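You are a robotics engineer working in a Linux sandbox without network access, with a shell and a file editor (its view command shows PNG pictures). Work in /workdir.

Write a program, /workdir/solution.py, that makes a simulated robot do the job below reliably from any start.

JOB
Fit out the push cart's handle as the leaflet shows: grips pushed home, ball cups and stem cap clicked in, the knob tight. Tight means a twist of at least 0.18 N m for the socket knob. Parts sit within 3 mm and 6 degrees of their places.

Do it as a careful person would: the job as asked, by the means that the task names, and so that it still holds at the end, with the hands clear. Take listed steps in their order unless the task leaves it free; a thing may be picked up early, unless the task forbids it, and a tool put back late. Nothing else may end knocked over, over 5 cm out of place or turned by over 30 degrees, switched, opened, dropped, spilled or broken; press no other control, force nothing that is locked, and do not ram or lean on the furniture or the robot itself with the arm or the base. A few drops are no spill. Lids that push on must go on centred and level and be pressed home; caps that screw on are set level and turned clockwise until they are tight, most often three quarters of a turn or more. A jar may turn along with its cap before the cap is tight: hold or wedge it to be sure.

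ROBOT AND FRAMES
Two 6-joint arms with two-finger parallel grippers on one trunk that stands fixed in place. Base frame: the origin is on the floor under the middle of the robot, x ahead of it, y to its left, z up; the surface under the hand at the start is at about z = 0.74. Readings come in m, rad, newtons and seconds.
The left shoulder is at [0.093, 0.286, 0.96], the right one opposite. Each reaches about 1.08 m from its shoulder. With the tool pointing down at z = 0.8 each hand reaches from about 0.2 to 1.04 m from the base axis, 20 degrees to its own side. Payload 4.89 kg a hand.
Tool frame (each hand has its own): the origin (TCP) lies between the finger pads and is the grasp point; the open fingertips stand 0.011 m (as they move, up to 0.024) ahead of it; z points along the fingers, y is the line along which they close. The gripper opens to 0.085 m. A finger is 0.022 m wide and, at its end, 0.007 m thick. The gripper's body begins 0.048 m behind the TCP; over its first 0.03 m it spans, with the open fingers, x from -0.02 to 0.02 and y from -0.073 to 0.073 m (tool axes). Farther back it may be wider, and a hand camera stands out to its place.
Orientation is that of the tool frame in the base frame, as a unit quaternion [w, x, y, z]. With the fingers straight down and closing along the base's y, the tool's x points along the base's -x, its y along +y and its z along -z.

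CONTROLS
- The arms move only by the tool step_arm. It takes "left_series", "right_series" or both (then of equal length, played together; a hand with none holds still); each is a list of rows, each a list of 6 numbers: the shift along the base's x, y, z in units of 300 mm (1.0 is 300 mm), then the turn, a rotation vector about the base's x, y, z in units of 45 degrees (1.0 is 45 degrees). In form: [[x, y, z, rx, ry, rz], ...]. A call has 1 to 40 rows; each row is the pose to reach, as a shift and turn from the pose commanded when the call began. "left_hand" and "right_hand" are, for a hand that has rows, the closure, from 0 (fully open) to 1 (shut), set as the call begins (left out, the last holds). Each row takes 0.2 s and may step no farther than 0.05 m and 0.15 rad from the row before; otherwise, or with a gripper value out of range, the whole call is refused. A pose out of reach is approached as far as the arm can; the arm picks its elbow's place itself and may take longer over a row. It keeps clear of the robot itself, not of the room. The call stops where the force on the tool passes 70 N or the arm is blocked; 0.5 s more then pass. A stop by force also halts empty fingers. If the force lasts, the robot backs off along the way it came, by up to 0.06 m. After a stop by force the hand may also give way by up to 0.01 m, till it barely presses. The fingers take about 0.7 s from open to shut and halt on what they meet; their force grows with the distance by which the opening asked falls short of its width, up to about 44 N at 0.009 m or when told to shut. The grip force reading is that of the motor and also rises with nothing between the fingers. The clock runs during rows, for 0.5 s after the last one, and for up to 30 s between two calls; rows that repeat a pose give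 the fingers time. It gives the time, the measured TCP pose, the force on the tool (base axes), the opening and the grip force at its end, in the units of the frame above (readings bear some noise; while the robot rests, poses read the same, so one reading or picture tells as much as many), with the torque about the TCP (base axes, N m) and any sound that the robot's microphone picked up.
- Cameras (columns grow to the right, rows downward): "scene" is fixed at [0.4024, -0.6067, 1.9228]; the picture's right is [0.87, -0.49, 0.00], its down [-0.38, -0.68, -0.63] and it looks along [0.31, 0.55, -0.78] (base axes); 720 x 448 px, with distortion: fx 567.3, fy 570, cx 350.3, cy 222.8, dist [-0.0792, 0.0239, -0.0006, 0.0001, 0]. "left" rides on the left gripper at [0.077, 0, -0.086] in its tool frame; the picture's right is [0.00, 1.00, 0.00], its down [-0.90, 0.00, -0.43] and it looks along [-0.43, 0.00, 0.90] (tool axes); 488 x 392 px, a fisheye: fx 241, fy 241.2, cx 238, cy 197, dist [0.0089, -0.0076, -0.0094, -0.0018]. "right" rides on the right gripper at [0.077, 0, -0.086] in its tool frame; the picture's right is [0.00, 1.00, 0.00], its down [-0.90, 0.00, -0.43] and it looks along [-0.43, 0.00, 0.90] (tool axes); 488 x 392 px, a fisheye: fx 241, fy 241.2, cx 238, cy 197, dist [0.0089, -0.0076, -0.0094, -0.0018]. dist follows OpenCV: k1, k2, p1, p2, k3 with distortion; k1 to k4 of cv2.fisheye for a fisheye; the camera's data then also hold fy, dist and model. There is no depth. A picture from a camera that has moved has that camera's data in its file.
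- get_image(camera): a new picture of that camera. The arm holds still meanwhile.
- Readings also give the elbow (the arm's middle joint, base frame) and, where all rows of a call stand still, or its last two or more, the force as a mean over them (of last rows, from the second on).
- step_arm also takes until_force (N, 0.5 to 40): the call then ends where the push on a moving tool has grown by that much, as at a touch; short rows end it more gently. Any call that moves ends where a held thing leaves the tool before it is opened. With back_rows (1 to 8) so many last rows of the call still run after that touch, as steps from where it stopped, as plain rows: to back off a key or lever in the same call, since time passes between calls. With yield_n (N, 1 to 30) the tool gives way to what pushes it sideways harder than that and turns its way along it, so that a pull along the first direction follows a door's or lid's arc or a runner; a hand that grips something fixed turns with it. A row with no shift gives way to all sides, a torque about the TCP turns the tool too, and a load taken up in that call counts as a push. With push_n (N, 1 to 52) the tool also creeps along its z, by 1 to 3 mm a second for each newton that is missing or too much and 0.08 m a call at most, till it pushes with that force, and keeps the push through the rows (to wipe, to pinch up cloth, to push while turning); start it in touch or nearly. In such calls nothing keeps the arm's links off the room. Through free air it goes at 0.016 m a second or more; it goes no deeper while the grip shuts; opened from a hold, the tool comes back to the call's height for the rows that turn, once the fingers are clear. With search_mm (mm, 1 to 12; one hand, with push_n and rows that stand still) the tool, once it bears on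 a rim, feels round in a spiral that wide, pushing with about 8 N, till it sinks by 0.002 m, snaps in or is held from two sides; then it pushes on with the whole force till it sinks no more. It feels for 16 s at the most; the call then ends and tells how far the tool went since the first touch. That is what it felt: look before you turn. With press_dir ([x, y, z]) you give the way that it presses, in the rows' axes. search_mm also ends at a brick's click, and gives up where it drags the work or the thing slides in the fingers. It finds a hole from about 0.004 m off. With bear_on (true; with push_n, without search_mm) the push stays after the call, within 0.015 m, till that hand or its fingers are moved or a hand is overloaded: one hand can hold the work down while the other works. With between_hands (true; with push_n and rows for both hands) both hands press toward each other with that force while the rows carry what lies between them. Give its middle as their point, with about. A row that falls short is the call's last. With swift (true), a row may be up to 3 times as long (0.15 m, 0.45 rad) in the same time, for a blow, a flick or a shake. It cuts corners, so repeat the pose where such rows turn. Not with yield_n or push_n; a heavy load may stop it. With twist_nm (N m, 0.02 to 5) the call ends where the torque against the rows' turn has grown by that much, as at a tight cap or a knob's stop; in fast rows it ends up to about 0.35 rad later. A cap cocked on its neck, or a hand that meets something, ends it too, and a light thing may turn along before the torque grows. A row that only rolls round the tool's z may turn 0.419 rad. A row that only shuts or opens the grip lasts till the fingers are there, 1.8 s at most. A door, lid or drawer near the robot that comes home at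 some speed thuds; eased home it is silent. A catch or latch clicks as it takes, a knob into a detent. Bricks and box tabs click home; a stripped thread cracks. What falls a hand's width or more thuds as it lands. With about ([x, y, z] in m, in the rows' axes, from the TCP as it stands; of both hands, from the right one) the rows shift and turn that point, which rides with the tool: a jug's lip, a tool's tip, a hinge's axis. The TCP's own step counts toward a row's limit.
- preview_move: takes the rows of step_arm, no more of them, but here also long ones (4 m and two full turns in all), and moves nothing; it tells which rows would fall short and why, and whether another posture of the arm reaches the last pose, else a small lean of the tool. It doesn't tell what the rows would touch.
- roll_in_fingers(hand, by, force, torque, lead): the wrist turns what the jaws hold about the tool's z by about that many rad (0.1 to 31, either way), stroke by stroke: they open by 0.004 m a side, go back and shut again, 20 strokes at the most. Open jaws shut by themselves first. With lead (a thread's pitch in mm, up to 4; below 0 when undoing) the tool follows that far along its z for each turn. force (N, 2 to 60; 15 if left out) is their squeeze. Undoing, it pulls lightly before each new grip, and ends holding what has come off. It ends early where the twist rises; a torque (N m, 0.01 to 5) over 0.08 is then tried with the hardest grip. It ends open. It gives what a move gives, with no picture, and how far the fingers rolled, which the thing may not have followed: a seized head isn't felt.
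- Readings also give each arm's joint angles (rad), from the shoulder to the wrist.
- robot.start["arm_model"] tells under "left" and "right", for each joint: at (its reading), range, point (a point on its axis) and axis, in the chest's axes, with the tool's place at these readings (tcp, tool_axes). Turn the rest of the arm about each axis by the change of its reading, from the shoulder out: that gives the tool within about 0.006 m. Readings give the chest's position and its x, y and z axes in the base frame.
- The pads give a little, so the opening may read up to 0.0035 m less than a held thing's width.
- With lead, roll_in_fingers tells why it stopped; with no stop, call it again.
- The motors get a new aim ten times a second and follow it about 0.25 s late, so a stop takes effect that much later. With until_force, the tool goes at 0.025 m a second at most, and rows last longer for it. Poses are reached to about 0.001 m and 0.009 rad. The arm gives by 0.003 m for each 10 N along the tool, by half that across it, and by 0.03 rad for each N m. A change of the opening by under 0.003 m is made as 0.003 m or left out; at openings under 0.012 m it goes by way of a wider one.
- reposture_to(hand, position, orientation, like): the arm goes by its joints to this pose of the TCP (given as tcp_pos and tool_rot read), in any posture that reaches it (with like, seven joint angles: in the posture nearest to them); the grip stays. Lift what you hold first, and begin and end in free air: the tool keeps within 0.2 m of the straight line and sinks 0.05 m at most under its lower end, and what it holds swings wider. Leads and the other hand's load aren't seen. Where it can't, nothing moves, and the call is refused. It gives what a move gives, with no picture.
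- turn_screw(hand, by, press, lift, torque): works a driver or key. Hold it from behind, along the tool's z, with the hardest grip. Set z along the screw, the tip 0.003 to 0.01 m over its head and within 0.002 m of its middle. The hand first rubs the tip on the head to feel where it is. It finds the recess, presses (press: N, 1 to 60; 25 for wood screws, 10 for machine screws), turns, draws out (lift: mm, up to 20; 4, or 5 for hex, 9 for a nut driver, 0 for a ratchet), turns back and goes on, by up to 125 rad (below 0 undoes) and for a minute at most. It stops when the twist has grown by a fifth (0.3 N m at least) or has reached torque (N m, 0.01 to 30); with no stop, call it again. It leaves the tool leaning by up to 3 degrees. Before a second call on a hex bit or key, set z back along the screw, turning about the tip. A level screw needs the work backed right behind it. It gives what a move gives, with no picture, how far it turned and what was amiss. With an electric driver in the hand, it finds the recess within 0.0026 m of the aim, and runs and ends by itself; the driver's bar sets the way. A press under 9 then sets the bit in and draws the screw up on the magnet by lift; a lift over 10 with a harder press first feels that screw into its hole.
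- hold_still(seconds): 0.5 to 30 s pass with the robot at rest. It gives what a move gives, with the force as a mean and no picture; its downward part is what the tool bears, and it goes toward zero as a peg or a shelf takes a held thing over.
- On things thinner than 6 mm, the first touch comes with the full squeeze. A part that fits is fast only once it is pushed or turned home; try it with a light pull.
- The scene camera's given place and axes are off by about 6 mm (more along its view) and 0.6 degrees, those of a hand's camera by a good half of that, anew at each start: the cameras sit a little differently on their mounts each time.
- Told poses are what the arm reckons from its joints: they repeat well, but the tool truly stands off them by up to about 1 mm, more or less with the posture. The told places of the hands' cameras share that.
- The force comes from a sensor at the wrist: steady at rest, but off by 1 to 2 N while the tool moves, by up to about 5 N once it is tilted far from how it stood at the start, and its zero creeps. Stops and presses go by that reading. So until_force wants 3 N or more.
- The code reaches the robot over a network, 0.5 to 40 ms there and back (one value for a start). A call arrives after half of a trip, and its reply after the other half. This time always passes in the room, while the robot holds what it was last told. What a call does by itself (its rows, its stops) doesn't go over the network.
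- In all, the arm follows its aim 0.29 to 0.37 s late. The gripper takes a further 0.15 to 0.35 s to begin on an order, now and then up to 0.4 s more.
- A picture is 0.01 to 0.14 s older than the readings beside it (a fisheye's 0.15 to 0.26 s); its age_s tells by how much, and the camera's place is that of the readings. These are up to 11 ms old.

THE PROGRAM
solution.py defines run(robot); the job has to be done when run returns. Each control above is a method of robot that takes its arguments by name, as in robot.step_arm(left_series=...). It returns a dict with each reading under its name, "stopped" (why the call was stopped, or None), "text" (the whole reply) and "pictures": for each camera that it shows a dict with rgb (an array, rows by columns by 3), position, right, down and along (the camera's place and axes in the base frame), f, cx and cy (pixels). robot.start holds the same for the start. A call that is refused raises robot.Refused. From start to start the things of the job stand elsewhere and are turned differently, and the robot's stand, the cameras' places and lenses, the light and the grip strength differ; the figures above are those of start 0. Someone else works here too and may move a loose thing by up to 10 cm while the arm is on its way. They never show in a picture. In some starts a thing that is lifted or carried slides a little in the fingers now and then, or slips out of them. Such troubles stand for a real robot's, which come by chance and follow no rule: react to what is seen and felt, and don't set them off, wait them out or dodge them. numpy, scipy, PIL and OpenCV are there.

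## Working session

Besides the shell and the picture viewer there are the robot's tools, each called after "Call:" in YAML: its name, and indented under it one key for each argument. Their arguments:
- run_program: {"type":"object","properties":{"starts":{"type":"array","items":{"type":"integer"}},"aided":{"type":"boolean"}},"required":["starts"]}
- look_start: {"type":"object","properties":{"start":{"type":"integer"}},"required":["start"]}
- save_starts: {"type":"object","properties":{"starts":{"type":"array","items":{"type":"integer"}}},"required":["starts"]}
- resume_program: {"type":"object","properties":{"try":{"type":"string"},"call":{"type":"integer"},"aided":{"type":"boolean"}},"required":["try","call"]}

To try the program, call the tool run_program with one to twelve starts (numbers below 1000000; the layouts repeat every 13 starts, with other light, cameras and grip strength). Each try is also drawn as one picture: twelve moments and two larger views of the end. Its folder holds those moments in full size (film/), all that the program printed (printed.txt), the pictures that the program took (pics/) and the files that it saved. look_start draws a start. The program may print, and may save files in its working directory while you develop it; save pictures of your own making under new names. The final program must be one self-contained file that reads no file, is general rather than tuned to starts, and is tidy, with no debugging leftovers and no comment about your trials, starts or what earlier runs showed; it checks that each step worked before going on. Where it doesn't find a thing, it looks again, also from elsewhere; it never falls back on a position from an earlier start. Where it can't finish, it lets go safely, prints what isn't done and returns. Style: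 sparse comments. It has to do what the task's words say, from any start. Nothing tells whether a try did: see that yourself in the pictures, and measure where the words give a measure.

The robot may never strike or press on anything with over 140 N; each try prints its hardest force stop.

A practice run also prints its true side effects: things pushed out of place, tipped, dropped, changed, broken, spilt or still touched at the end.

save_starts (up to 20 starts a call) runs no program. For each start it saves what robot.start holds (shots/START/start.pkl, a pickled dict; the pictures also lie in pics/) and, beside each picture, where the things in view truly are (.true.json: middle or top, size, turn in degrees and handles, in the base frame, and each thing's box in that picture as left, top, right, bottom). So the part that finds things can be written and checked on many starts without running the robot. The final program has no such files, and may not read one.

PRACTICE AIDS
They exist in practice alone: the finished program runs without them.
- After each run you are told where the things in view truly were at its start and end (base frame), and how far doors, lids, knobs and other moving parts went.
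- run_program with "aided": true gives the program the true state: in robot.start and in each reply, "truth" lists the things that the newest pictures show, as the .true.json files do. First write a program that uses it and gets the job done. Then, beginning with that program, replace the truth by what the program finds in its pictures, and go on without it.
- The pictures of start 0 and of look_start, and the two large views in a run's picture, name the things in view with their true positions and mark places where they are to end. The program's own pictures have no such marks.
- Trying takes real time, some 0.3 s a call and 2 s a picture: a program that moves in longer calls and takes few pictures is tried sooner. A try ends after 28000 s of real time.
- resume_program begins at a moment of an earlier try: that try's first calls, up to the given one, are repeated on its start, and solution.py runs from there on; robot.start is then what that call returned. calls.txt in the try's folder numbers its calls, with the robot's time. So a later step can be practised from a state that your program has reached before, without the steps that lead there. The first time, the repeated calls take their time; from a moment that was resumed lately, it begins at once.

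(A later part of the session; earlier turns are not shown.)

```bash
cd /workdir; cat p3_*.py
```

```text
# ---------------------------------------------------------------- vision

_TILT = np.arcsin(0.4301)
MOUNT = frame([0.0767, 0, -0.0862], np.array([[0, -np.cos(_TILT), -np.sin(_TILT)], [1, 0, 0],
                                              [0, -np.sin(_TILT), np.cos(_TILT)]]))
WOOD_TINT = np.array([0.17, -0.28])


def ramp(value, low, high):
    return np.clip((value - low) / (high - low), 0, 1)


def contour(world, piece, eye):
    """Those of a convex piece's points that form its outline as seen from the eye."""
    rays = world[piece] - eye
    ahead = unit(rays.mean(0))
    side = unit(np.cross(ahead, [0.6, 0.7, 0.1]))
    flat = rays @ np.c_[side, np.cross(ahead, side)] / np.maximum(rays @ ahead, 1e-3)[:, None]
    return piece[cv2.convexHull(flat.astype(np.float32), returnPoints=False)[:, 0]]


class Eye:
    """What is learnt about a hand's camera: how it sits on its mount, and its colour cast."""

    def __init__(self):
        self.seat = np.zeros(6)
        self.cast = None


class View:
    def __init__(self, picture, eye, opening):
        self.eye, self.opening = eye, opening
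        self.rgb = np.asarray(picture["rgb"], np.float32)
        self.focal = np.array([picture["f"], picture.get("fy", picture["f"])])
        self.centre = np.array([picture["cx"], picture["cy"]])
        self.lens = np.asarray(picture["dist"], float)
        axes = np.array([picture["right"], picture["down"], picture["along"]], float).T
        self.told = frame(picture["position"], Rotation.from_matrix(axes).as_matrix())
        self.tool = self.told @ inv(MOUNT)
        level = np.log(cv2.GaussianBlur(self.rgb, (0, 0), 0.7) + 6)
        self.light = level[..., 1]
        self.tint = level[..., [0, 2]] - level[..., 1:2]
        self.fingers = finger_shape(opening)
        self._maps, self._open = {}, None

    def camera(self, seat=None):
        return self.told @ nudged(np.eye(4), self.eye.seat if seat is None else seat)

    def project(self, points, camera=None):
        camera = self.camera() if camera is None else camera
        local = (np.asarray(points) - camera[:3, 3]) @ camera[:3, :3]
        off = np.hypot(local[..., 0], local[..., 1]) + 1e-12
        angle = np.arctan2(off, local[..., 2])
        square = np.minimum(angle, 1.25) ** 2
        k = self.lens
        bent = angle * (1 + square * (k[0] + square * (k[1] + square * (k[2] + square * k[3]))))
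        return local[..., :2] * (bent / off)[..., None] * self.focal + self.centre

    def pixels(self):
        return np.dstack(np.meshgrid(*map(np.arange, self.light.shape[::-1])))

    def rays(self, pixels):
        """The directions in which pixels look, leaving out the slight distortion."""
        off = (pixels - self.centre) / self.focal
        angle = norm(off, axis=1, keepdims=True)
        return np.c_[unit(off) * np.sin(angle), np.cos(angle)] @ self.camera()[:3, :3].T

    def sample(self, image, pixels, order=1):
        return map_coordinates(image, [pixels[..., 1], pixels[..., 0]], order=order, mode="nearest")

    def framed(self, pixels, margin=5):
        height, width = self.light.shape
        return ((pixels > margin) & (pixels < np.array([width, height]) - 1 - margin)).all(-1) \
            & (norm((pixels - self.centre) / self.focal, axis=-1) < 1.02)

    def cover(self, things, margin):
        """True where the picture shows one of the things, each a shape with its pose."""
        mask = np.zeros(self.light.shape, np.uint8)
        eye = self.camera()[:3, 3]
        for shape, pose in things:
            world = carry(pose, shape.points)
            for piece in shape.pieces:
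                loop = world[contour(world, piece, eye)]
                edges = loop[:, None] + np.arange(6)[:, None] / 6 * (np.roll(loop, -1, 0) - loop)[:, None]
                cv2.fillPoly(mask, [(self.project(edges.reshape(-1, 3)) * 16).round().astype(np.int32)], 1, shift=4)
        return cv2.dilate(mask, np.ones((2 * margin + 1, 2 * margin + 1))) > 0

    def open_sight(self):
        """1 where the picture shows the room, 0 where it shows the gripper or nothing."""
        if self._open is None:
            self._open = (self.framed(self.pixels(), 1) & ~self.cover([(self.fingers, self.tool)], 3)).astype(np.float32)
        return self._open

    def visible(self, points, blockers):
        pixels = self.project(points)
        seen = self.framed(pixels) & (self.sample(self.open_sight(), pixels, 0) > 0)
        for shape, pose in blockers:
            seen &= ~shape.pierced(pose, self.camera()[:3, 3], points)
        return seen

    def filling(self, shape, pose, blockers=()):
        """The share of a thing that should be in sight, and how much of that has its colour."""
        points = carry(pose, shape.core)
        seen = self.visible(points, blockers)
        like = self.sample(self.likeness(shape.colour), self.project(points))
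        return seen.mean(), like[seen].sum() / max(seen.sum(), 1)

    def learn_cast(self):
        seen = (self.open_sight() > 0) & (self.light > np.percentile(self.light, 50))
        tint = self.tint[seen]
        tint = tint[(tint[:, 0] - tint[:, 1] > 0.28) & (tint[:, 0] > 0)]
        self.eye.cast = np.median(tint, 0) - WOOD_TINT

    def likeness(self, colour):
        """How much each pixel has a part's colour, from 0 to 1."""
        if colour not in self._maps:
            red, blue = np.moveaxis(self.tint - self.eye.cast, -1, 0)
            neutral = ramp(red - blue, 0.33, 0.15) * ramp(red - blue, -0.4, -0.25) * ramp(abs(red + blue), 0.5, 0.3)
            wood = ramp(abs(red - blue - 0.45), 0.22, 0.15) * ramp(abs(red + blue + 0.11), 0.25, 0.15) \
                * ramp(self.light, 2.8, 3.3)
            brighter = self.light - np.median(self.light[wood > 0.5]) if (wood > 0.5).any() else 0
            if colour == "wood":
                found = wood
            elif colour == "grey":
                found = neutral
            elif colour == "dark":
                found = np.maximum(neutral * ramp(brighter, 0.6, 0.35),
                                   ramp(brighter, -0.9, -1.5) * ramp(np.hypot(red, blue), 0.6, 0.4))
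            elif colour == "white":
                found = ramp(red - blue, 0.40, 0.25) * ramp(abs(red + blue), 0.5, 0.3) * ramp(brighter, -0.1, 0.3)
            elif colour == "red":
                found = ramp(red, 0.22, 0.45) * ramp(red + 1.3 * blue, -0.05, 0.15)
            elif colour == "green":
                found = ramp(-red, 0.0, 0.22) * ramp(-blue, 0.03, 0.2)
            elif colour == "blue":
                found = ramp(blue - red, 0.1, 0.38)
            elif colour == "orange":
                found = ramp(red - blue, 0.8, 1.1) * ramp(red + 0.35 * blue, 0.0, 0.12) * ramp(red + 1.1 * blue, 0.0, -0.15)
            else:
                found = ramp(-blue, 0.45, 0.8) * ramp(red + 0.3 * blue, 0.2, 0.08) * ramp(red, -0.1, 0.05)
            self._maps[colour] = found.astype(np.float32)
        return self._maps[colour]

    def bench_map(self, image, z, cell, low, high):
        """The image as seen from straight above, laid on the level plane z; rows run along x."""
        x, y = np.meshgrid(np.arange(low[0], high[0], cell), np.arange(low[1], high[1], cell), indexing="ij")
        pixels = self.project(np.dstack([x, y, np.full_like(x, z)])).astype(np.float32)
        return cv2.remap(image, pixels[..., 0], pixels[..., 1], cv2.INTER_LINEAR)


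class Outline:
    """Points on the edges that a posed shape should show in a view, and the edge strength across each."""

    STEP = 0.25

    def __init__(self, view, shape, pose, blockers=(), spacing=2.5):
        self.view, self.shape = view, shape
        eye = view.camera()[:3, 3]
        world = carry(pose, shape.points)
        loops = [(contour(world, piece, eye), k) for k, piece in enumerate(shape.pieces)]
        for rim in shape.rims:
            spokes = world[rim] - world[rim].mean(0)
            facing = unit(np.cross(spokes, np.roll(spokes, -1, 0)).sum(0))
            if facing @ unit(eye - world[rim].mean(0)) > 0.15:
                loops.append((rim, -1))
        pixels = view.project(world)
        columns = [self._walk(loop, pixels, spacing, owner) for loop, owner in loops]
        first, second, share, sense, owner = np.hstack([np.zeros((5, 0))] + columns)
        self.first, self.second, self.share = first.astype(int), second.astype(int), share[:, None]
        self.total = len(share)
        points = self.points(world)
        self.pixels = view.project(points)
        along = unit(view.project(points + 1e-3 * (world[self.second] - world[self.first])) - self.pixels)
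        self.normals = sense[:, None] * np.c_[along[:, 1], -along[:, 0]]
        self.outer = owner >= 0
        short = 1 - 2 * MM / norm(points - eye, axis=1)
        keep = ~shape.pierced(pose, eye, points, np.where(self.outer, np.inf, short), owner)
        self.total = keep.sum()
        keep &= view.framed(self.pixels)
        for other, place in list(blockers) + [(view.fingers, view.tool)]:
            keep &= ~other.pierced(place, eye, points, short)
        for name in ("first", "second", "share", "pixels", "normals", "outer"):
            setattr(self, name, getattr(self, name)[keep])

    @staticmethod
    def _walk(loop, pixels, spacing, owner):
        after = np.roll(loop, -1)
        a, b = pixels[loop], pixels[after]
        marks = np.r_[0, np.cumsum(norm(b - a, axis=1) + 1e-9)]
        count = int(np.clip(marks[-1] / spacing, 8, 200))
        place = np.interp((np.arange(count) + 0.5) / count * marks[-1], marks, np.arange(len(marks)))
        edge = place.astype(int)
        sense = np.sign((a[:, 0] * b[:, 1] - a[:, 1] * b[:, 0]).sum())
        return np.array([loop[edge], after[edge], place - edge, np.full(count, sense), np.full(count, owner)])

    def points(self, world):
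        return world[self.first] * (1 - self.share) + world[self.second] * self.share

    def offsets(self, world, camera=None):
        return ((self.view.project(self.points(world), camera) - self.pixels) * self.normals).sum(1)

    def scan(self, reach):
        self.span = np.arange(-reach - 3, reach + 3.01, self.STEP)
        line = self.pixels[:, None] + self.span[None, :, None] * self.normals[:, None]
        side = 0.7 * self.normals[:, None, ::-1] * [1, -1]
        profile = np.dstack([sum(self.view.sample(self.view.rgb[..., c], line + k * side) for k in (-1, 0, 1)) / 3
                             for c in range(3)])
        self.slope = norm(gaussian_filter1d(profile, 2.6, axis=1, order=1), axis=2) / self.STEP
        contrast = self.slope / (gaussian_filter1d(profile.mean(2), 6, axis=1) + 25)
        self.strength = contrast / (contrast + 0.12)
        self.merit = self.strength - 0.7 * gaussian_filter1d(self.strength, 8, axis=1)
        if self.shape.colour:
            like = self.view.sample(self.view.likeness(self.shape.colour), line)
            fall = -gaussian_filter1d(like, 5, axis=1, order=1) / self.STEP
            self.merit = self.merit + self.outer[:, None] * np.clip(fall, -0.1, 0.3)
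        return self

    def merit_at(self, offsets):
        column = np.clip(np.round((offsets - self.span[0]) / self.STEP).astype(int), 0, len(self.span) - 1)
        return self.merit[np.arange(len(self.pixels)), column].sum(-1)

    def snap(self, around, window):
        """The nearest clear edge to each point: its offset, and a weight that is 0 where there is none."""
        slope, rows = self.slope, np.arange(len(self.pixels))
        peak = np.zeros(slope.shape, bool)
        peak[:, 1:-1] = (slope[:, 1:-1] >= slope[:, :-2]) & (slope[:, 1:-1] > slope[:, 2:])
        away = (self.span - around[:, None]) / window
        worth = peak * self.strength * np.exp(-away ** 2) * (abs(away) < 1) * (self.strength > 0.2)
        best = np.clip(worth.argmax(1), 1, slope.shape[1] - 2)
        left, top, right = slope[rows, best - 1], slope[rows, best], slope[rows, best + 1]
        fine = np.clip((left - right) / (2 * (left - 2 * top + right) - 1e-9), -1, 1)
        return self.span[best] + fine * self.STEP, (worth[rows, best] > 0) * self.strength[rows, best]


def fit_pose(views, shape, pose, freedom, sweep=(), blockers=(), held=False, slack=0.0):
    """Fits a pose to the views' edges. freedom lists steps (shift, turn) of one standard deviation each;
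    sweep gives, for the first few, how many of them to search to either side. A held thing's pose and
    steps are in the tool's frame. slack is how many pixels the views may be off from one another.
    Returns the pose and the share of the visible outline that was found."""
    freedom = np.array(freedom, float)
    amount, drift = np.zeros(len(freedom)), np.zeros(2 * len(views))

    def placed(view, x):
        moved = nudged(pose, x @ freedom)
        return view.tool @ moved if held else moved

    def offsets(lines, x):
        return [line.offsets(carry(placed(line.view, x), shape.points)) for line in lines]

    support = 0.0
    for width, window in ((np.array(sweep, float), 2.0), (np.array(sweep, float) / 5, 1.5), (np.zeros(0), 1.2)):
        lines = [Outline(view, shape, placed(view, amount), blockers) for view in views]
        lines = [line for line in lines if len(line.pixels) > 5]
        if sum(len(line.pixels) for line in lines) < 0.2 * sum(line.total for line in lines) or not lines:
            return pose, 0.0
        rates = [np.array(column).T * 10 for column in
                 zip(*[offsets(lines, amount + 0.1 * step) for step in np.eye(len(freedom))])]
        extent = np.array([max(np.percentile(abs(rate[:, k]), 90) for rate in rates) for k in range(len(width))]) * width
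        for line in lines:
            line.scan(min(np.ceil(norm(extent)), 40) + 2)
        jump = np.zeros(len(freedom))
        if len(width):
            most = int(12000 ** (1 / len(width)) / 2)
            grid = np.array(list(itertools.product(*[np.linspace(-w, w, 2 * int(np.clip(e / 0.7, 1, most)) + 1)
                                                     for w, e in zip(width, extent)])))
            merit = sum(line.merit_at(grid @ rate[:, :len(width)].T) for line, rate in zip(lines, rates))
            jump[:len(width)] = grid[merit.argmax()]
        drifts = [slack * np.kron([view is line.view for view in views], line.normals) for line in lines]
        marks = [line.snap(rate @ jump + off @ drift, window) for line, rate, off in zip(lines, rates, drifts)]
        target, weight = (np.concatenate(column) for column in zip(*marks))
        # The last unknown: blur makes a whole outline look a little too wide or too narrow.
        rate = np.c_[np.vstack(rates), np.vstack(drifts), 0.3 * np.concatenate([line.outer for line in lines])]
        jump = np.r_[jump, drift, 0]
        loose = np.r_[1 / np.maximum(np.array(sweep, float), 1), np.ones(len(jump) - len(sweep))]
        for _ in range(6):
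            trust = weight / (1 + ((rate @ jump - target) / 0.6) ** 2)
            jump = np.linalg.solve(rate.T @ (trust[:, None] * rate) + np.diag(loose ** 2),
                                   rate.T @ (trust * target) - loose ** 2 * np.r_[amount, 0 * drift, 0])
        amount, drift = amount + jump[:len(amount)], jump[len(amount):-1]
        support = np.mean((weight > 0) & (abs(rate @ jump - target) < 0.8))
    return nudged(pose, amount @ freedom), support


def steps(pivot=(0, 0, 0), **sizes):
    """Steps for fit_pose by axis name: x, y, z in mm; rx, ry, rz in degrees about a pivot off the origin."""
    names = ["x", "y", "z", "rx", "ry", "rz"]
    rows = [np.eye(6)[names.index(name)] * size * (DEG if name[0] == "r" else MM) for name, size in sizes.items()]
    return [np.r_[row[:3] + np.cross(pivot, row[3:]), row[3:]] for row in rows]
```

```bash
cd /workdir; cat p4_*.py; cat p1_*.py
```

```text
# ---------------------------------------------------------------- finding things

AREA_LOW, AREA_HIGH = np.array([0.5, -0.5]), np.array([1.2, 0.75])


def evidence(views, colour, levels, cell, low, high, known=()):
    """For each level, a plan of the share of the views that show that colour there."""
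    free = [view.open_sight() * ~view.cover(known, 2) for view in views]
    layers = [np.dstack([sight, sight * view.likeness(colour)]) for view, sight in zip(views, free)]
    sums = [sum(view.bench_map(layer, z, cell, low, high) for view, layer in zip(views, layers)) for z in levels]
    return [total[..., 1] / np.maximum(total[..., 0], 1) for total in sums]


def spot(views, shape, rest, period, known=(), low=AREA_LOW, high=AREA_HIGH, cell=2 * MM, most=6):
    """Rough poses of a thing, turned about the vertical from its pose at rest, the likeliest first."""
    heights = carry(rest, shape.points[shape.pieces[0]])[:, 2]
    levels = heights.min() + np.array([0.5, 0.9]) * np.ptp(heights)
    half = int(norm(carry(rest, shape.points)[:, :2], axis=1).max() / cell) + 7
    plans = evidence(views, shape.colour, levels, cell, low - half * cell, high + half * cell, known)
    grid = np.indices((2 * half + 1, 2 * half + 1)).reshape(2, -1).T * cell - half * cell
    cuts = [shape.distances(rest, np.c_[grid, np.full(len(grid), z)]).reshape(2 * half + 1, -1) for z in levels]
    masks = [(ramp(cut, cell / 2, -cell / 2), ramp(abs(cut - 7 * MM), 5 * MM, 3 * MM)) for cut in cuts]
    kernels = [(inside / inside.sum() - around / around.sum()).astype(np.float32) for inside, around in masks]
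    yaws = np.arange(0, period, min(3.0 / half, 12 * DEG)) if period else [0.0]
    spins = [cv2.getRotationMatrix2D((half, half), yaw / DEG, 1) for yaw in yaws]
    best, which = np.full(plans[0].shape, -1.0), np.zeros(plans[0].shape)
    for yaw, spin in zip(yaws, spins):
        score = sum(cv2.filter2D(plan, -1, cv2.warpAffine(kernel, spin, kernel.shape), borderType=cv2.BORDER_CONSTANT)
                    for plan, kernel in zip(plans, kernels)) / 2
        which[score > best], best = yaw, np.maximum(best, score)
    best, which = best[half:-half, half:-half], which[half:-half, half:-half]
    peaks = np.argwhere((best == maximum_filter(best, 11)) & (best > 0.2))
    peaks = sorted(peaks, key=lambda peak: -best[tuple(peak)])[:most]
    return [(frame([*(low + peak * cell), 0], yaw=which[tuple(peak)]) @ rest, best[tuple(peak)]) for peak in peaks]


def turned_to_hook(views, pose, blockers):
    """The drink holder's pose, turned to where the views show its hook; and how clearly they do."""
    def merit(view, turned):
        line = Outline(view, HOOK, turned, blockers)
        free = norm((line.points(carry(turned, HOOK.points)) - turned[:3, 3])[:, :2], axis=1) > 40 * MM
        return line.scan(1).merit[free][:, abs(line.span) < 1.1].max(1).sum() / line.total if free.any() else 0.0

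    poses = [pose @ frame(yaw=angle * DEG) for angle in range(0, 360, 4)]
    merits = [np.mean([merit(view, turned) for view in views]) for turned in poses]
    return poses[np.argmax(merits)], max(merits)


def refine(views, kind, pose, blockers, sweep=8):
    """Fits a loose part's pose to the nearest views that show it; also returns how well it fits, from 0 to 1."""
    views = sorted((view for view in views if view.filling(kind.shape, pose, blockers)[0] > 0.4),
                   key=lambda view: norm(view.camera()[:3, 3] - pose[:3, 3]))[:3]
    if kind in PEGS and pose[2, 2] > 0.9:
        blockers = [*blockers, (SUNK, frame([*pose[:2, 3], BENCH]))]
    if not views:
        return pose, 0.0
    standing = pose[2, 2] > 0.95
    turns = {"rz": 1.0} if kind.period or not standing else {}
    leans = {"rx": 2.0, "ry": 2.0} if kind is TEES and standing else {}
    freedom = steps(pose[:3, :3] @ kind.shape.middle, x=1, y=1, **turns, z=0.15, **leans)
    reach = (sweep, sweep) + ((36 if kind is KNOBS else sweep),) * len(turns)
    pose, support = fit_pose(views, kind.shape, pose, freedom, reach, blockers)
    if kind is HOLDERS and standing:
        turned, merit = turned_to_hook(views, pose, blockers)
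        if merit > 0.2:
            pose, support = fit_pose(views, kind.shape, turned, freedom, (1, 1, 3), blockers)
    coloured = np.median([view.filling(kind.shape, pose, blockers)[1] for view in views])
    return pose, support * max(coloured, ramp(support, 0.55, 0.95))


def find(views, kind, known, low, high, count=1):
    """The poses of up to count parts of a kind that stand between two corners and are none of the known things."""
    rough = spot(views, kind.shape, frame((BENCH + kind.rest * MM) * UP), kind.period * DEG, known, low, high,
                 most=count + 5)
    fitted = [(*refine(views, kind, pose, known), score) for pose, score in rough]
    found = []
    for pose, quality, score in sorted(fitted, key=lambda entry: -entry[1] - entry[2]):
        if quality > 0.3 and quality + score > 0.8 and all(norm(pose[:3, 3] - other[:3, 3]) > 0.02 for other in found):
            found.append(pose)
    return found[:count]


class Traces:
    """Where a view shows a colour in front of the bench or a known thing, as far as these have another colour."""

    def __init__(self, view, colour, known, bench):
        self.view, self.eye = view, view.camera()[:3, 3]
        coarse = view.pixels()[::2, ::2]
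        rays, things = view.rays(coarse.reshape(-1, 2)), known + [bench]
        depths = np.array([shape.struck(pose, self.eye, rays) for shape, pose in things])
        alike = np.array([shape.colour in (colour, "mixed") or (colour, shape.colour) == ("dark", "grey") for shape, _ in things])
        depth = np.where(alike[depths.argmin(0)] | np.isinf(depths.min(0)), 0, depths.min(0)).reshape(coarse.shape[:2])
        self.depth = np.kron(minimum_filter(depth, 3), np.ones((2, 2)))[:len(view.light), :view.light.shape[1]] * view.open_sight()
        self.image = gaussian_filter(view.likeness(colour) * (self.depth > 0), 1)

    def at(self, points, pixels):
        """The colour's strength at points, and whether the view can tell."""
        told = norm(points - self.eye, axis=-1) < self.view.sample(self.depth, pixels, 0) + 2 * MM
        return self.view.sample(self.image, pixels) * told, told


def gaps(points, known):
    """How far each point is from the bench or a known thing."""
    return np.min([points[:, 2] - BENCH] + [shape.distances(pose, points, 0.04) for shape, pose in known], 0)


def leads(views, kind, known, bench, low, high):
    """Places between two corners where a part may stand or lie, the likeliest first."""
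    grid = np.stack(np.meshgrid(*map(np.arange, [*low, BENCH], [*high, DECK + 0.06], [3 * MM] * 3), indexing="ij"), -1)
    shown, told = np.sum([Traces(view, kind.shape.colour, known, bench).at(grid, view.project(grid)) for view in views], 0)
    solid = (shown / (told + 0.5)) ** 3
    gap = gaps(grid[solid > 0.01], known)
    solid[solid > 0.01] *= (gap > 0) & (gap < max(kind.width, 12) * MM)
    filled = gaussian_filter(solid, max(kind.width / 15, 1), mode="constant")
    peaks = (filled == maximum_filter(filled, 15)) & (filled > 0.015)
    rough = spot(views, kind.shape, frame((BENCH + kind.rest * MM) * UP), kind.period * DEG, known, low, high)
    standing = sorted((refine(views, kind, pose, known) for pose, _ in rough), key=lambda fit: -fit[1])
    return [carry(pose, kind.shape.middle) for pose, quality in standing[:2] if quality > 0.35] \
        + list(grid[peaks][np.argsort(-filled[peaks])][:4])


def tumbled(views, kind, known, bench, place):
    """Rough poses, in any attitude, in which a part near a place covers just the pixels of its colour."""
    shape, random = kind.shape, np.random.default_rng(0)
    pieces = 1 if kind in (BRUSHES, PENCILS) else None
    inner = random.permutation(shape.skin(2 * MM, pieces))[:70]
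    corners = shape.points[np.concatenate(shape.pieces[:pieces])]
    points = np.vstack([inner, corners[::len(corners) // 80 + 1]]) - inner.mean(0)
    traces = [Traces(view, shape.colour, known, bench) for view in views]
    compass = circle(1, 0, count=14)[:, :2]

    def match(trace, world):
        pixels = trace.view.project(world)
        ends = np.take_along_axis(pixels, (pixels @ compass.T).argmax(-2)[..., None], -2)
        shown, told = trace.at(world[..., :len(inner), :], pixels[..., :len(inner), :])
        around = sum(trace.view.sample(trace.image, ends + out * compass).mean(-1) for out in (2, 5))
        return (shown + 0.35 * ~told).mean(-1) - 0.3 * around

    leans = [(0, 0), (180, 0)] + ([(90, roll) for roll in range(0, 360, 90)] if kind.keyed else [(45, 0), (90, 0), (135, 0)])
    axes = Rotation.from_euler("ZYZ", [(yaw, *lean) for yaw in range(0, 360, 30) for lean in leans], degrees=True).as_matrix()
    count, places = len(axes), np.tile(place, (len(axes), 1))
    for step, spread in enumerate(np.geomspace(1.2, 0.04, 28)):
        jolts = random.normal(size=(count, 16, 6)) * np.repeat([8 * MM, 22 * DEG * (step > 2)], 3) * spread
        jolts[:, 0] = 0
        axes = turn(jolts[..., 3:].reshape(-1, 3)).reshape(count, -1, 3, 3) @ axes[:, None]
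        places = places[:, None] + jolts[..., :3]
        world = places[:, :, None] + points @ axes.swapaxes(2, 3)
        scores = np.mean([match(trace, world) for trace in traces], 0) - 30 * np.maximum(BENCH - world[..., 2].min(-1), 0)
        axes, places, scores = (column[np.arange(count), scores.argmax(1)] for column in (axes, places, scores))
    found, axis = [], 0 if kind is GRIPS else 2
    for k in np.argsort(-scores):
        if all(axes[k][:, axis] @ other[:3, axis] < 0.94 or kind.keyed and axes[k][:, 0] @ other[:3, 0] < 0.9 for other in found):
            found.append(frame(places[k] - axes[k] @ inner.mean(0), axes[k]))
            log("  rough", places[k], round(tilt_of(found[-1])), round(scores[k], 2)) if len(found) < 7 else 0
    return found[:1 if kind is BALLS else 6]


def lead_shown(views, pose, known):
    """How clearly a dark dot shows at a pencil's tip; a middling value where that is hidden."""
    tip, marks = carry(pose, np.outer(np.arange(80, 92), UP) * MM), []
    for view in views:
        if view.visible(tip, known).all():
            spots = view.project(tip)[:, None] + circle(1, 0, count=6)[:, :2]
            around = np.percentile(view.sample(view.light, spots[:, :, None] + circle(4.5, 0)[:, :2]), 15, axis=-1)
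            marks.append((around - view.sample(view.light, spots)).max())
    return np.mean(marks) if marks else 0.12


def at_rest(views, kind, pose, known):
    """A fitted pose, lowered onto what bears the part; its symmetries are settled by the way it stands."""
    excess = tilt_of(pose) - {TEES: 86, PENCILS: 90, BRUSHES: 89}.get(kind, np.inf)
    if abs(excess) < 6:
        pose = pivoted(pose, excess * DEG * unit(np.cross(pose[:3, 2], UP)), kind.shape.middle)
    skin = carry(pose, kind.shape.skin(2 * MM))
    pose = shifted(pose, -min(max(gaps(skin, known).min(), 0), skin[:, 2].min() - BENCH) * UP)
    if kind is BALLS:
        return frame(pose[:3, 3])
    if kind is GRIPS:
        side = unit(np.cross(UP, pose[:3, 0]))
        return frame(pose[:3, 3], np.c_[pose[:3, 0], side, np.cross(pose[:3, 0], side)])
    if kind is PENCILS:
        log("  lead", [round(lead_shown(views, way, known), 2) for way in (pose, pose @ frame(74 * MM * UP, DOWN))])
        return max(pose, pose @ frame(74 * MM * UP, DOWN), key=lambda way: lead_shown(views, way, known))
    return pose


def fit_anyhow(views, kind, known, bench, place, guesses=()):
    """The pose of a part that stands or lies near a place, or None; and the share of its outline that was found."""
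    shape, best = kind.shape, (25, None, 0)
    rough = spot(views, shape, frame((BENCH + kind.rest * MM) * UP), kind.period * DEG, known, place[:2] - 0.04, place[:2] + 0.04)
    standing = [refine(views, kind, pose, known)[0] for pose, _ in rough[:2]]
    for index, pose in enumerate(standing * 2 + list(guesses) + tumbled(views, kind, known, bench, place)):
        free = dict(z=1, rx=3, ry=3, rz=3) if index >= len(standing) else {}
        blockers = known + [(SUNK, frame([*pose[:2, 3], BENCH]))] * bool(kind in PEGS and tilt_of(pose) < 25)
        for sweep in ((3,) * min(2 + len(free), 5), (1.5, 1.5), (1.5, 1.5)):
            pose, support = fit_pose(views, shape, pose, steps(pose[:3, :3] @ shape.middle, x=1, y=1, **free), sweep, blockers, slack=1.0)
        coloured = max(view.filling(shape, pose, blockers)[1] for view in views)
        length = sum(len(Outline(view, shape, pose, blockers).pixels) for view in views)
        merit = (support - 0.4) * length * min(coloured + 0.3, 1) * (1 if free else 1.1)
        gap = gaps(carry(pose, shape.skin(2 * MM)), known).min()
        log("  anyhow", carry(pose, shape.middle), round(tilt_of(pose)), round(support, 2), round(coloured, 2), length, round(merit), round(gap * 1e3))
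        shadow = shape.colour == "dark" and gap < -5 * MM and tilt_of(pose) > 30 and kind is not GRIPS
        if support > 0.55 and coloured > 0.3 and gap < 5 * MM and not shadow and merit > best[0]:
            best = (merit, pose, support)
    return None if best[1] is None else at_rest(views, kind, best[1], known), best[2]


def refit_held(view, kind, held, blockers):
    """A part's pose in the tool, which is kept close to held unless it has clearly slid; and how well it fits."""
    shape = sleeve(view.opening / (kind.width * MM)) if kind is GRIPS else kind.shape
    pivot = held[:3, :3] @ kind.hold * MM
    rest = {"rx": 0.5 if kind is TEES else 0.2, **({"rz": 0.3} if kind.period else {})}

    def fitted(start, sweep, **sizes):
        return fit_pose([view], shape, start, steps(pivot, **sizes, **rest), sweep, blockers, held=True)

    def settled(start):
        return fitted(start, (3,), y=0.5, x=0.25, z=0.12, ry=0.8 if kind is TEES else 0.1)

    best = settled(held)
    if kind in PEGS:
        ways = [UP, -UP, -view.tool[2, :3]]
        rivals = [lambda: max((settled(shifted(held, way * far * MM)) for way in ways for far in range(3, 16, 2)),
                              key=lambda fit: fit[1])]
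    else:
        rivals = [lambda: fitted(held, (15, 2), z=1, y=0.5, x=0.2, ry=0.1),
                  lambda: fitted(held, (11, 11, 9), x=1, z=1, ry=1.5, y=0.5)]
    for rival in rivals:
        if best[1] < 0.78:
            slid = rival()
            best = slid if slid[1] > best[1] + 0.14 else best
    return best


def rack_under(poses, margin, height):
    """The wooden block that a row of parts stands in."""
    first, last = max(itertools.combinations(poses, 2), key=lambda pair: norm(pair[0][:3, 3] - pair[1][:3, 3]))
    x, y = (last - first)[:2, 3] / MM
    return (Shape([slab(-margin, np.hypot(x, y) + margin, -margin, margin, 0, height)]),
            frame([*first[:2, 3], BENCH], yaw=np.arctan2(y, x)))


def spot_bench_corner(views):
    """Where the bench's near edge and its right end meet."""
    cell = 4 * MM
    wood = evidence(views, "wood", [BENCH], cell, AREA_LOW, AREA_HIGH)[0]
    rows, columns = wood.shape
    shares = (wood[:, columns // 6:-columns // 6].mean(1), wood[rows // 6:rows // 2].mean(0))
    return AREA_LOW + cell * np.array([np.argmax(share > 0.55) for share in shares])


def spot_leaflet(views, known):
    """What to keep out of: the space behind the foot of the leaflet, which leans back."""
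    cell, low = 4 * MM, np.array([0.9, AREA_LOW[1]])
    paper = (evidence(views, "white", [BENCH], cell, low, AREA_HIGH, known)[0] > 0.7).astype(np.uint8)
    patches = cv2.findContours(paper, cv2.RETR_EXTERNAL, cv2.CHAIN_APPROX_SIMPLE)[0]
    feet = [(cv2.convexHull(patch)[:, 0, ::-1] * cell + low) / MM for patch in patches if cv2.contourArea(patch) > 150]
    feet = [np.c_[foot, np.zeros(len(foot))] for foot in feet]
    return [(Shape([np.vstack([foot, foot + [150, 0, 300], foot + [300, 0, 0]])], [], "mixed"), frame(BENCH * UP))
            for foot in feet]


def seat_camera(views, poses, console):
    """Adjusts the camera's seat, and returns the console's pose, so that views that were fitted singly agree."""
    eye = views[0].eye
    spread = np.r_[4 * MM, 4 * MM, 6 * MM, [0.4 * DEG] * 3, 0.05, 0.05, 0.7 * MM, 0.001, 0.001, 0.2]
    level = frame([*console[:2, 3], DECK], yaw=yaw_of(console))
    state = np.r_[eye.seat, np.zeros(6)] / spread
    for window in (1.5, 2.0, 1.5, 1.2, 1.2):
        lines = [Outline(view, CONSOLE, pose, spacing=2).scan(2) for view, pose in zip(views, poses)]
        marks = [line.snap(np.zeros(len(line.pixels)), window) for line in lines]

        def misfit(x):
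            world = carry(nudged(level, (x * spread)[6:]), CONSOLE.points)
            return np.concatenate([(line.offsets(world, line.view.camera((x * spread)[:6])) - target)
                                   * np.sqrt(weight) * np.where(line.outer, 0.4, 1.0)
                                   for line, (target, weight) in zip(lines, marks)] + [x])

        state = least_squares(misfit, state, loss="soft_l1", f_scale=0.4, max_nfev=15).x
        eye.seat = (state * spread)[:6]
        poses = [nudged(level, (state * spread)[6:])] * len(views)
    return poses[0]


def calibrate(views, console):
    """Finds a camera's seat from its views of the console; returns the console's pose, or None if they don't agree."""
    def single(view, depth):
        freedom = steps(x=1, y=1, rz=0.3, z=3, rx=0.4, ry=0.4)
        pose, _ = fit_pose([view], CONSOLE, shifted(console, depth * view.camera()[:3, 2]), freedom, (20, 20, 12))
        return fit_pose([view], CONSOLE, pose, freedom, (3, 3, 2, 1.5))

    for depths in ((0,), (0, 8, -8, 16, -16), (0, 5, -5)):
        fits = [max((single(view, depth * MM) for depth in depths), key=lambda fit: fit[1]) for view in views]
        good = [(view, pose) for view, (pose, support) in zip(views, fits) if support > 0.6]
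        if len(good) > 1:
            console = seat_camera(*zip(*good), console)
            supports = [fit_pose([view], CONSOLE, console, steps(x=0.1, y=0.1))[1] for view in views]
            log("  calibrate", np.round([f[1] for f in fits], 2), np.round(supports, 2))
            if len(good) > 2 and sorted(supports)[1] > 0.72:
                return console
    return None
"""Fits out the push cart's handle console, step by step as its leaflet shows."""
import itertools
from contextlib import suppress
from dataclasses import dataclass, field
from functools import cached_property, lru_cache

import cv2
import numpy as np
from scipy.ndimage import gaussian_filter, gaussian_filter1d, map_coordinates, maximum_filter, minimum_filter
from scipy.optimize import least_squares
from scipy.spatial import ConvexHull
from scipy.spatial.transform import Rotation

MM = 0.001
DEG = np.pi / 180
UP = np.array([0.0, 0.0, 1.0])
inv = np.linalg.inv
norm = np.linalg.norm


# ---------------------------------------------------------------- geometry

def turn(vector):
    return Rotation.from_rotvec(vector).as_matrix()


def frame(at=(0, 0, 0), axes=None, yaw=0.0):
    pose = np.eye(4)
    pose[:3, :3] = turn(yaw * UP) if axes is None else axes
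    pose[:3, 3] = at
    return pose


def carry(pose, points):
    return np.asarray(points) @ pose[:3, :3].T + pose[:3, 3]


def shifted(pose, shift):
    return frame(pose[:3, 3] + shift, pose[:3, :3])


def nudged(pose, step):
    """The pose shifted by step[:3] and turned about its own origin by step[3:]."""
    return frame(pose[:3, 3] + step[:3], turn(step[3:]) @ pose[:3, :3])


def pivoted(pose, vector, point):
    """The pose turned about one of its own points."""
    axes = turn(vector) @ pose[:3, :3]
    return frame(carry(pose, point) - axes @ point, axes)


def between(start, end):
    """The step that nudges start into end."""
    return np.r_[end[:3, 3] - start[:3, 3], Rotation.from_matrix(end[:3, :3] @ start[:3, :3].T).as_rotvec()]


def swing(source, target):
    """The least turn, as a vector, that takes one direction into another."""
    axis = np.cross(source, target)
    return unit(axis) * np.arctan2(norm(axis), source @ target)


def yaw_of(pose):
    return np.arctan2(pose[1, 0], pose[0, 0])


def tilt_of(pose):
    """How many degrees a pose's z leans from the vertical."""
    return np.arccos(np.clip(pose[2, 2], -1, 1)) / DEG


def wrap(angle, period=2 * np.pi):
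    return (angle + period / 2) % period - period / 2


def unit(vector):
    return vector / (norm(vector, axis=-1, keepdims=True) + 1e-12)


def heading(angle):
    return np.array([np.cos(angle), np.sin(angle), 0.0])


def circle(radius, z, x=0, y=0, count=40):
    angle = np.arange(count) * 2 * np.pi / count
    return np.c_[x + radius * np.cos(angle), y + radius * np.sin(angle), np.full(count, z)]


def oblong(x0, x1, y0, y1, z, corner=0):
    if not corner:
        return np.array([[x1, y1, z], [x0, y1, z], [x0, y0, z], [x1, y0, z]], float)
    centres = oblong(x0 + corner, x1 - corner, y0 + corner, y1 - corner, z)
    return np.array([centre + corner * heading((k + j / 4) * np.pi / 2)
                     for k, centre in enumerate(centres) for j in range(5)])


def lathe(*profile, x=0, y=0):
    return np.vstack([circle(radius, z, x, y) for radius, z in profile])


def rod(radius, z0, z1, bevel=0.0, x=0, y=0):
    if not bevel:
        return lathe((radius, z0), (radius, z1), x=x, y=y)
    return lathe((radius - bevel, z0), (radius, z0 + bevel), (radius, z1 - bevel),
                 (radius - bevel, z1), x=x, y=y)


def slab(x0, x1, y0, y1, z0, z1, corner=0, bevel=0.0):
    layers = [(bevel, z0), (0, z0 + bevel), (0, z1 - bevel), (bevel, z1)] if bevel else [(0, z0), (0, z1)]
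    return np.vstack([oblong(x0 + d, x1 - d, y0 + d, y1 - d, z, max(corner - d, 0.1) if corner else 0)
                      for d, z in layers])


def sphere(radius, count=900):
    z = (np.arange(count) + 0.5) / count * 2 - 1
    angle = np.arange(count) * np.pi * (3 - np.sqrt(5))
    return radius * np.c_[np.sqrt(1 - z * z) * np.cos(angle), np.sqrt(1 - z * z) * np.sin(angle), z]


class Shape:
    """Convex pieces and flat closed rims (anticlockwise, seen from outside), given in mm.
    So many of the pieces as are tinted, counted from the first, bear the colour."""

    def __init__(self, pieces, rims=(), colour=None, tinted=1):
        loops = [np.asarray(points, float) * MM for points in list(pieces) + list(rims)]
        ends = np.cumsum([len(points) for points in loops])
        spans = [np.arange(end - len(points), end) for end, points in zip(ends, loops)]
        self.points = np.vstack(loops)
        self.pieces, self.rims = spans[:len(pieces)], spans[len(pieces):]
        self.colour, self.tinted = colour, tinted
        self.planes = [self._faces(points) for points in loops[:len(pieces)]]
        self.boxes = [(points.min(0), points.max(0)) for points in loops[:len(pieces)]]
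        self.middle = (self.points.min(0) + self.points.max(0)) / 2
        self.radius = norm(self.points - self.middle, axis=1).max()

    @staticmethod
    def _faces(points):
        normals = ConvexHull(points).equations[:, :3]
        normals = normals[np.unique(np.round(normals * 3), axis=0, return_index=True)[1]]
        normals = np.vstack([normals, np.eye(3), -np.eye(3)])
        return np.c_[normals, -(points @ normals.T).max(0)]

    def distances(self, pose, points, limit=0.03):
        """About how far each point is from the shape, at most limit; below 0 inside."""
        local = (points - pose[:3, 3]) @ pose[:3, :3]
        found = np.full(len(points), limit)
        close = np.flatnonzero(norm(local - self.middle, axis=1) < self.radius + limit)
        for planes, (low, high) in zip(self.planes, self.boxes):
            near = close[((local[close] > low - limit) & (local[close] < high + limit)).all(1)]
            found[near] = np.minimum(found[near], (local[near] @ planes[:, :3].T + planes[:, 3]).max(1))
        return found

    @lru_cache(maxsize=64)
    def skin(self, spacing, pieces=None):
        """Points spread over the surface, or over that of the first so many pieces."""
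        found = []
        for piece in self.pieces[:pieces]:
            for a, b, c in self.points[piece][ConvexHull(self.points[piece]).simplices]:
                count = int(max(norm(a - b), norm(b - c), norm(c - a)) / spacing * 1.5) + 1
                u, v = np.tril_indices(count + 1)
                found.append(a + np.outer(u, b - a) / count + np.outer(v, c - b) / count)
        found = np.vstack(found)
        outermost = found[np.argsort(-norm(found - self.middle, axis=1))]
        return outermost[np.unique(np.round(outermost / spacing), axis=0, return_index=True)[1]]

    @cached_property
    def core(self):
        """Points well inside the tinted pieces."""
        mix, found = np.linspace(0, 1, 120)[:, None], []
        for piece in self.pieces[:self.tinted]:
            first, second = self.points[np.random.default_rng(0).choice(piece, size=(2, 120))]
            found.append(0.8 * (mix * first + (1 - mix) * second) + 0.2 * self.points[piece].mean(0))
        return np.vstack(found)

    def struck(self, pose, eye, rays, skip=None):
        """How many times its own length each ray goes from the eye till it meets a piece other than skip."""
        start, rays = (eye - pose[:3, 3]) @ pose[:3, :3], rays @ pose[:3, :3]
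        found = np.full(len(rays), np.inf)
        near = np.flatnonzero(norm(np.cross(unit(rays), self.middle - start), axis=1) < self.radius)
        for index, planes in enumerate(self.planes if len(near) else ()):
            slope = rays[near] @ planes[:, :3].T + 1e-12
            cut = -(planes[:, :3] @ start + planes[:, 3]) / slope
            enter, leave = np.where(slope < 0, cut, 0).max(1), np.where(slope > 0, cut, np.inf).min(1)
            met = (enter < leave) & (True if skip is None else skip[near] != index)
            found[near[met]] = np.minimum(found[near[met]], enter[met])
        return found

    def pierced(self, pose, eye, points, reach=1.0, skip=None):
        """Which sight lines from the eye, up to reach times as far as the points, pass through the shape."""
        return self.struck(pose, eye, points - eye, skip) < reach
```

```bash
cd /workdir; for d in runs/021_start*; do echo $d $(awk '/STATE.*knob/{f=1} /STATE.*tube/{f=0} f' $d/log.txt | grep -E "held|first touch|searched|sighted" | tr -d '\n' | tr -s ' '); done; ls runs/021_start38/ | grep -E "d3[0-3]"; sed -n 515,533p runs/021_start38/log.txt | cut -c1-200
```

```text
runs/021_start35 > sighted knob [0.26 1.03 0.01 0. 0. 2.53] 0.87 > held [-0.18 0.44 -0.02 -0.11 -0.05 0.8 ] 0.71 > first touch True 6.2 [ 1.01 0.14 -6.2 -0.64 0.93 -0.77]
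runs/021_start36 > sighted knob [1.38 1.19 0.03 0. 0. 8.09] 0.84 > held [-0.01 0.64 -0.02 0.13 -0.29 -0.1 ] 0.81 > first touch True 5.62 [-1.04 -0.38 -5.62 2.67 -3.67 3.05]
runs/021_start37 > sighted knob [-0.78 0.35 -0.03 0. 0. 14.54] 0.73 > held [ 0.22 0.3 0.05 0.25 -0.02 -0.65] 0.75 > first touch True 8.18 [-0.02 0.39 -8.18 -1.76 -2.58 7.71] | the right tool went since the first touch: [-0.0003, -0.0003, -0.0021] > searched 5.87 [ 0.28 0.69 -5.88 -15.38 9.86 1.53]
runs/021_start38 > sighted knob [-0.16 -0.12 -0.01 0. 0. -2.93] 0.8 > held [ 0.12 0.88 0.02 -0.24 -0.01 0.39] 0.53 > first touch True 4.86 [ 0.16 0.01 -4.85 2.74 -4.09 -7.73] > sighted knob [-0.21 0.04 0.01 0. -0. 9.03] 0.86 > held [-0.1 1.37 -0.02 0.18 0.15 -0.12] 0.79 > sighted knob [-0.02 -0.48 0. -0. -0. 20.54] 0.8 > held [ 0.12 1.79 0.01 -0.26 -0.02 0.72] 0.74 > sighted knob [ 0.15 0.07 -0.01 0. 0. -25.09] 0.75 > held [-0.5 0.61 -0.09 -0.18 -0.15 1.14] 0.61 > first touch True 6.27 [ 0.42 0.27 -6.27 -3.09 -0.79 5.49]
runs/021_start39 > sighted knob [1.05 0.82 0.01 0. 0. 4.28] 0.86 > held [-0.08 0.66 -0.03 0.17 -0.14 -0.66] 0.83 > first touch True 6.35 [-0.49 0.44 -6.34 -1.52 -5.78 -3.41]
runs/021_start40 > sighted knob [ 0.41 0.35 -0. 0. 0. -0.74] 0.8 > held [ 0.01 0.53 -3.54 0.09 -0.09 -0.1 ] 0.82 > first touch True 6.21 [-0.76 1.12 -6.2 4.44 -4.79 2.83]
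runs/021_start41 > sighted knob [ 0.71 1.52 0.03 0. 0. -16.92] 0.85 > held [-0.11 0.63 -0.02 0.35 -0.01 -0.8 ] 0.75 > first touch True 5.66 [-0.2 1.37 -5.66 -3.54 0.13 2.22]
runs/021_start42 > sighted knob [ 0.41 -0.37 0.01 0. -0. -3.52] 0.8 > held [-0.05 0.2 -0. -0.06 -0.11 0.22] 0.79 > first touch True 7.02 [-0.02 -0.14 -7. 1.28 -7.29 -1.49]
runs/021_start43 > sighted knob [-0.16 0.39 0.01 0. 0. -6.24] 0.89 > held [-0.13 0.6 -0.02 -0.05 -0.05 -0.17] 0.78 > first touch True 7.05 [ 0.61 0.37 -7.06 -3.47 1.03 -5.79]
runs/021_start44 > sighted knob [ 0.05 -0.1 0.01 0. 0. -4.86] 0.87 > held [-0.08 0.38 -0.02 -0.21 -0.09 0.09] 0.76 > first touch True 6.21 [ 0.53 0.02 -6.22 -4.74 0.68 4.77]
runs/021_start45 > sighted knob [-0.95 -0.21 -0.02 0. 0. 8.11] 0.85 > held [ 0.19 0.42 0.06 0.15 0.09 -0.24] 0.84 > first touch True 7.61 [-0.18 0.74 -7.61 3.33 -0.61 5.05] | the right tool went since the first touch: [-0.0001, -0.0001, 0.0] | stopped in row 2 (right hand): it sank and bears again, or is held from two sides > searched 7.51 [-0.18 0.84 -7.51 -0.12 1.38 12.25] > held [-0.04 -0.13 0.01 0.15 0.08 -0.41] 0.81 > first touch True 7.23 [ 0.48 -0.68 -7.23 1.65 5.66 -3.68]
runs/021_start46 > sighted knob [ 0.18 0.85 -0.01 0. 0. -0.96] 0.81 > held [-0.22 0.14 -0.04 -0.14 -0.18 0.6 ] 0.7 > first touch True 6.17 [ 0.43 -0.13 -6.17 -4.59 1.51 4.97]
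d301_aim.jpg
d308_done.jpg
d310_take.jpg
d316_aim.jpg
d337_inspect0.jpg
d337_inspect1.jpg
d337_inspect2.jpg
298 r 1 {right_hand: 1.0} t 591.6 [0.8285, -0.2673, 0.7761] F [1.2, 0.5, 1.3] M [-0.08, 0.18, 0.02] w 0.042 34.2
   > grasp miss [ 0.5  -0.03  0.52  5.4  -9.17 -2.62] 0.042
299 r 2  t 592.8 [0.8282, -0.2674, 0.7884] F [0.7, 0.7, -0.2] M [-0.12, 0.12, -0.02] w 0.042 34.4
300 r 20  t 597.6 [0.8549, -0.0946, 0.8576] F [1.7, 0.5, 0.3] M [-0.08, 0.23, 0.0] w 0.042 34.4
301 look right
   > held [-0.06  0.37 -0.01 -0.5  -0.88  3.98] 0.92
   > TRUE slide [-1.0, 0.0, -1.0] tilt 0 pitch 0
   > console [-0.41  0.58  0.05  0.    0.    0.  ] 0.77
302 r 2  t 599.0 [0.8549, -0.0939, 0.8479] F [0.9, 1.0, 0.8] M [-0.16, 0.13, 0.02] w 0.042 34.4
303 r 6 {until_force: 4} t 600.1 [0.855, -0.0944, 0.8441] F [0.9, 1.4, -0.3] M [-0.21, 0.14, 0.0] w 0.042 34.6
   | stopped in row 3 (right hand): touch
   > first touch True 19.36 [ -0.14   0.15 -19.44   1.49   2.35  -1.78]
304 r 2 {push_n: 10, search_mm: 4} t 603.6 [0.8549, -0.0975, 0.8298] F [0.4, 0.6, 2.2] M [-0.22, 0.08, 0.02] w 0.042 34.8
   | the right tool went since the first touch: [0.0001, -0.0022, -0.0105]
   | stopped in row 2 (right hand): it sank and bears again, or is held from two sides
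305 r 4 {until_force: 4} t 604.7 [0.8549, -0.0975, 0.8297] F [0.8, 1.0, 1.7] M [-0.21, 0.09, 0.0] w 0.042 34.3
   | stopped in row 3 (right hand): touch
   > searched 5.93 [ -0.04   3.25  -5.04 -16.19  -3.33 -27.75]
306 r 1 {right_hand: 0.44} t 606.1 [0.8549, -0.0975, 0.8298] F [0.4, 1.4, 0.6] M [-0.19, 0.06, 0.03] w 0.048 0.1
```

```bash
cd /workdir; python3 - <<'E'
import cv2,numpy as np
a=[cv2.imread(f'runs/021_start38/{n}.jpg') for n in ('d301_aim','d308_done','d316_aim')]
b=cv2.imread(sorted(__import__('glob').glob('runs/021_start39/d*_aim.jpg'))[-2])
ims=[cv2.resize(i[150:600,250:730],None,fx=1.5,fy=1.5) for i in a+[b]]
cv2.imwrite('v/a.png',np.vstack([np.hstack(ims[:2]),np.hstack(ims[2:])]))
E
```

```text
(no output)
```

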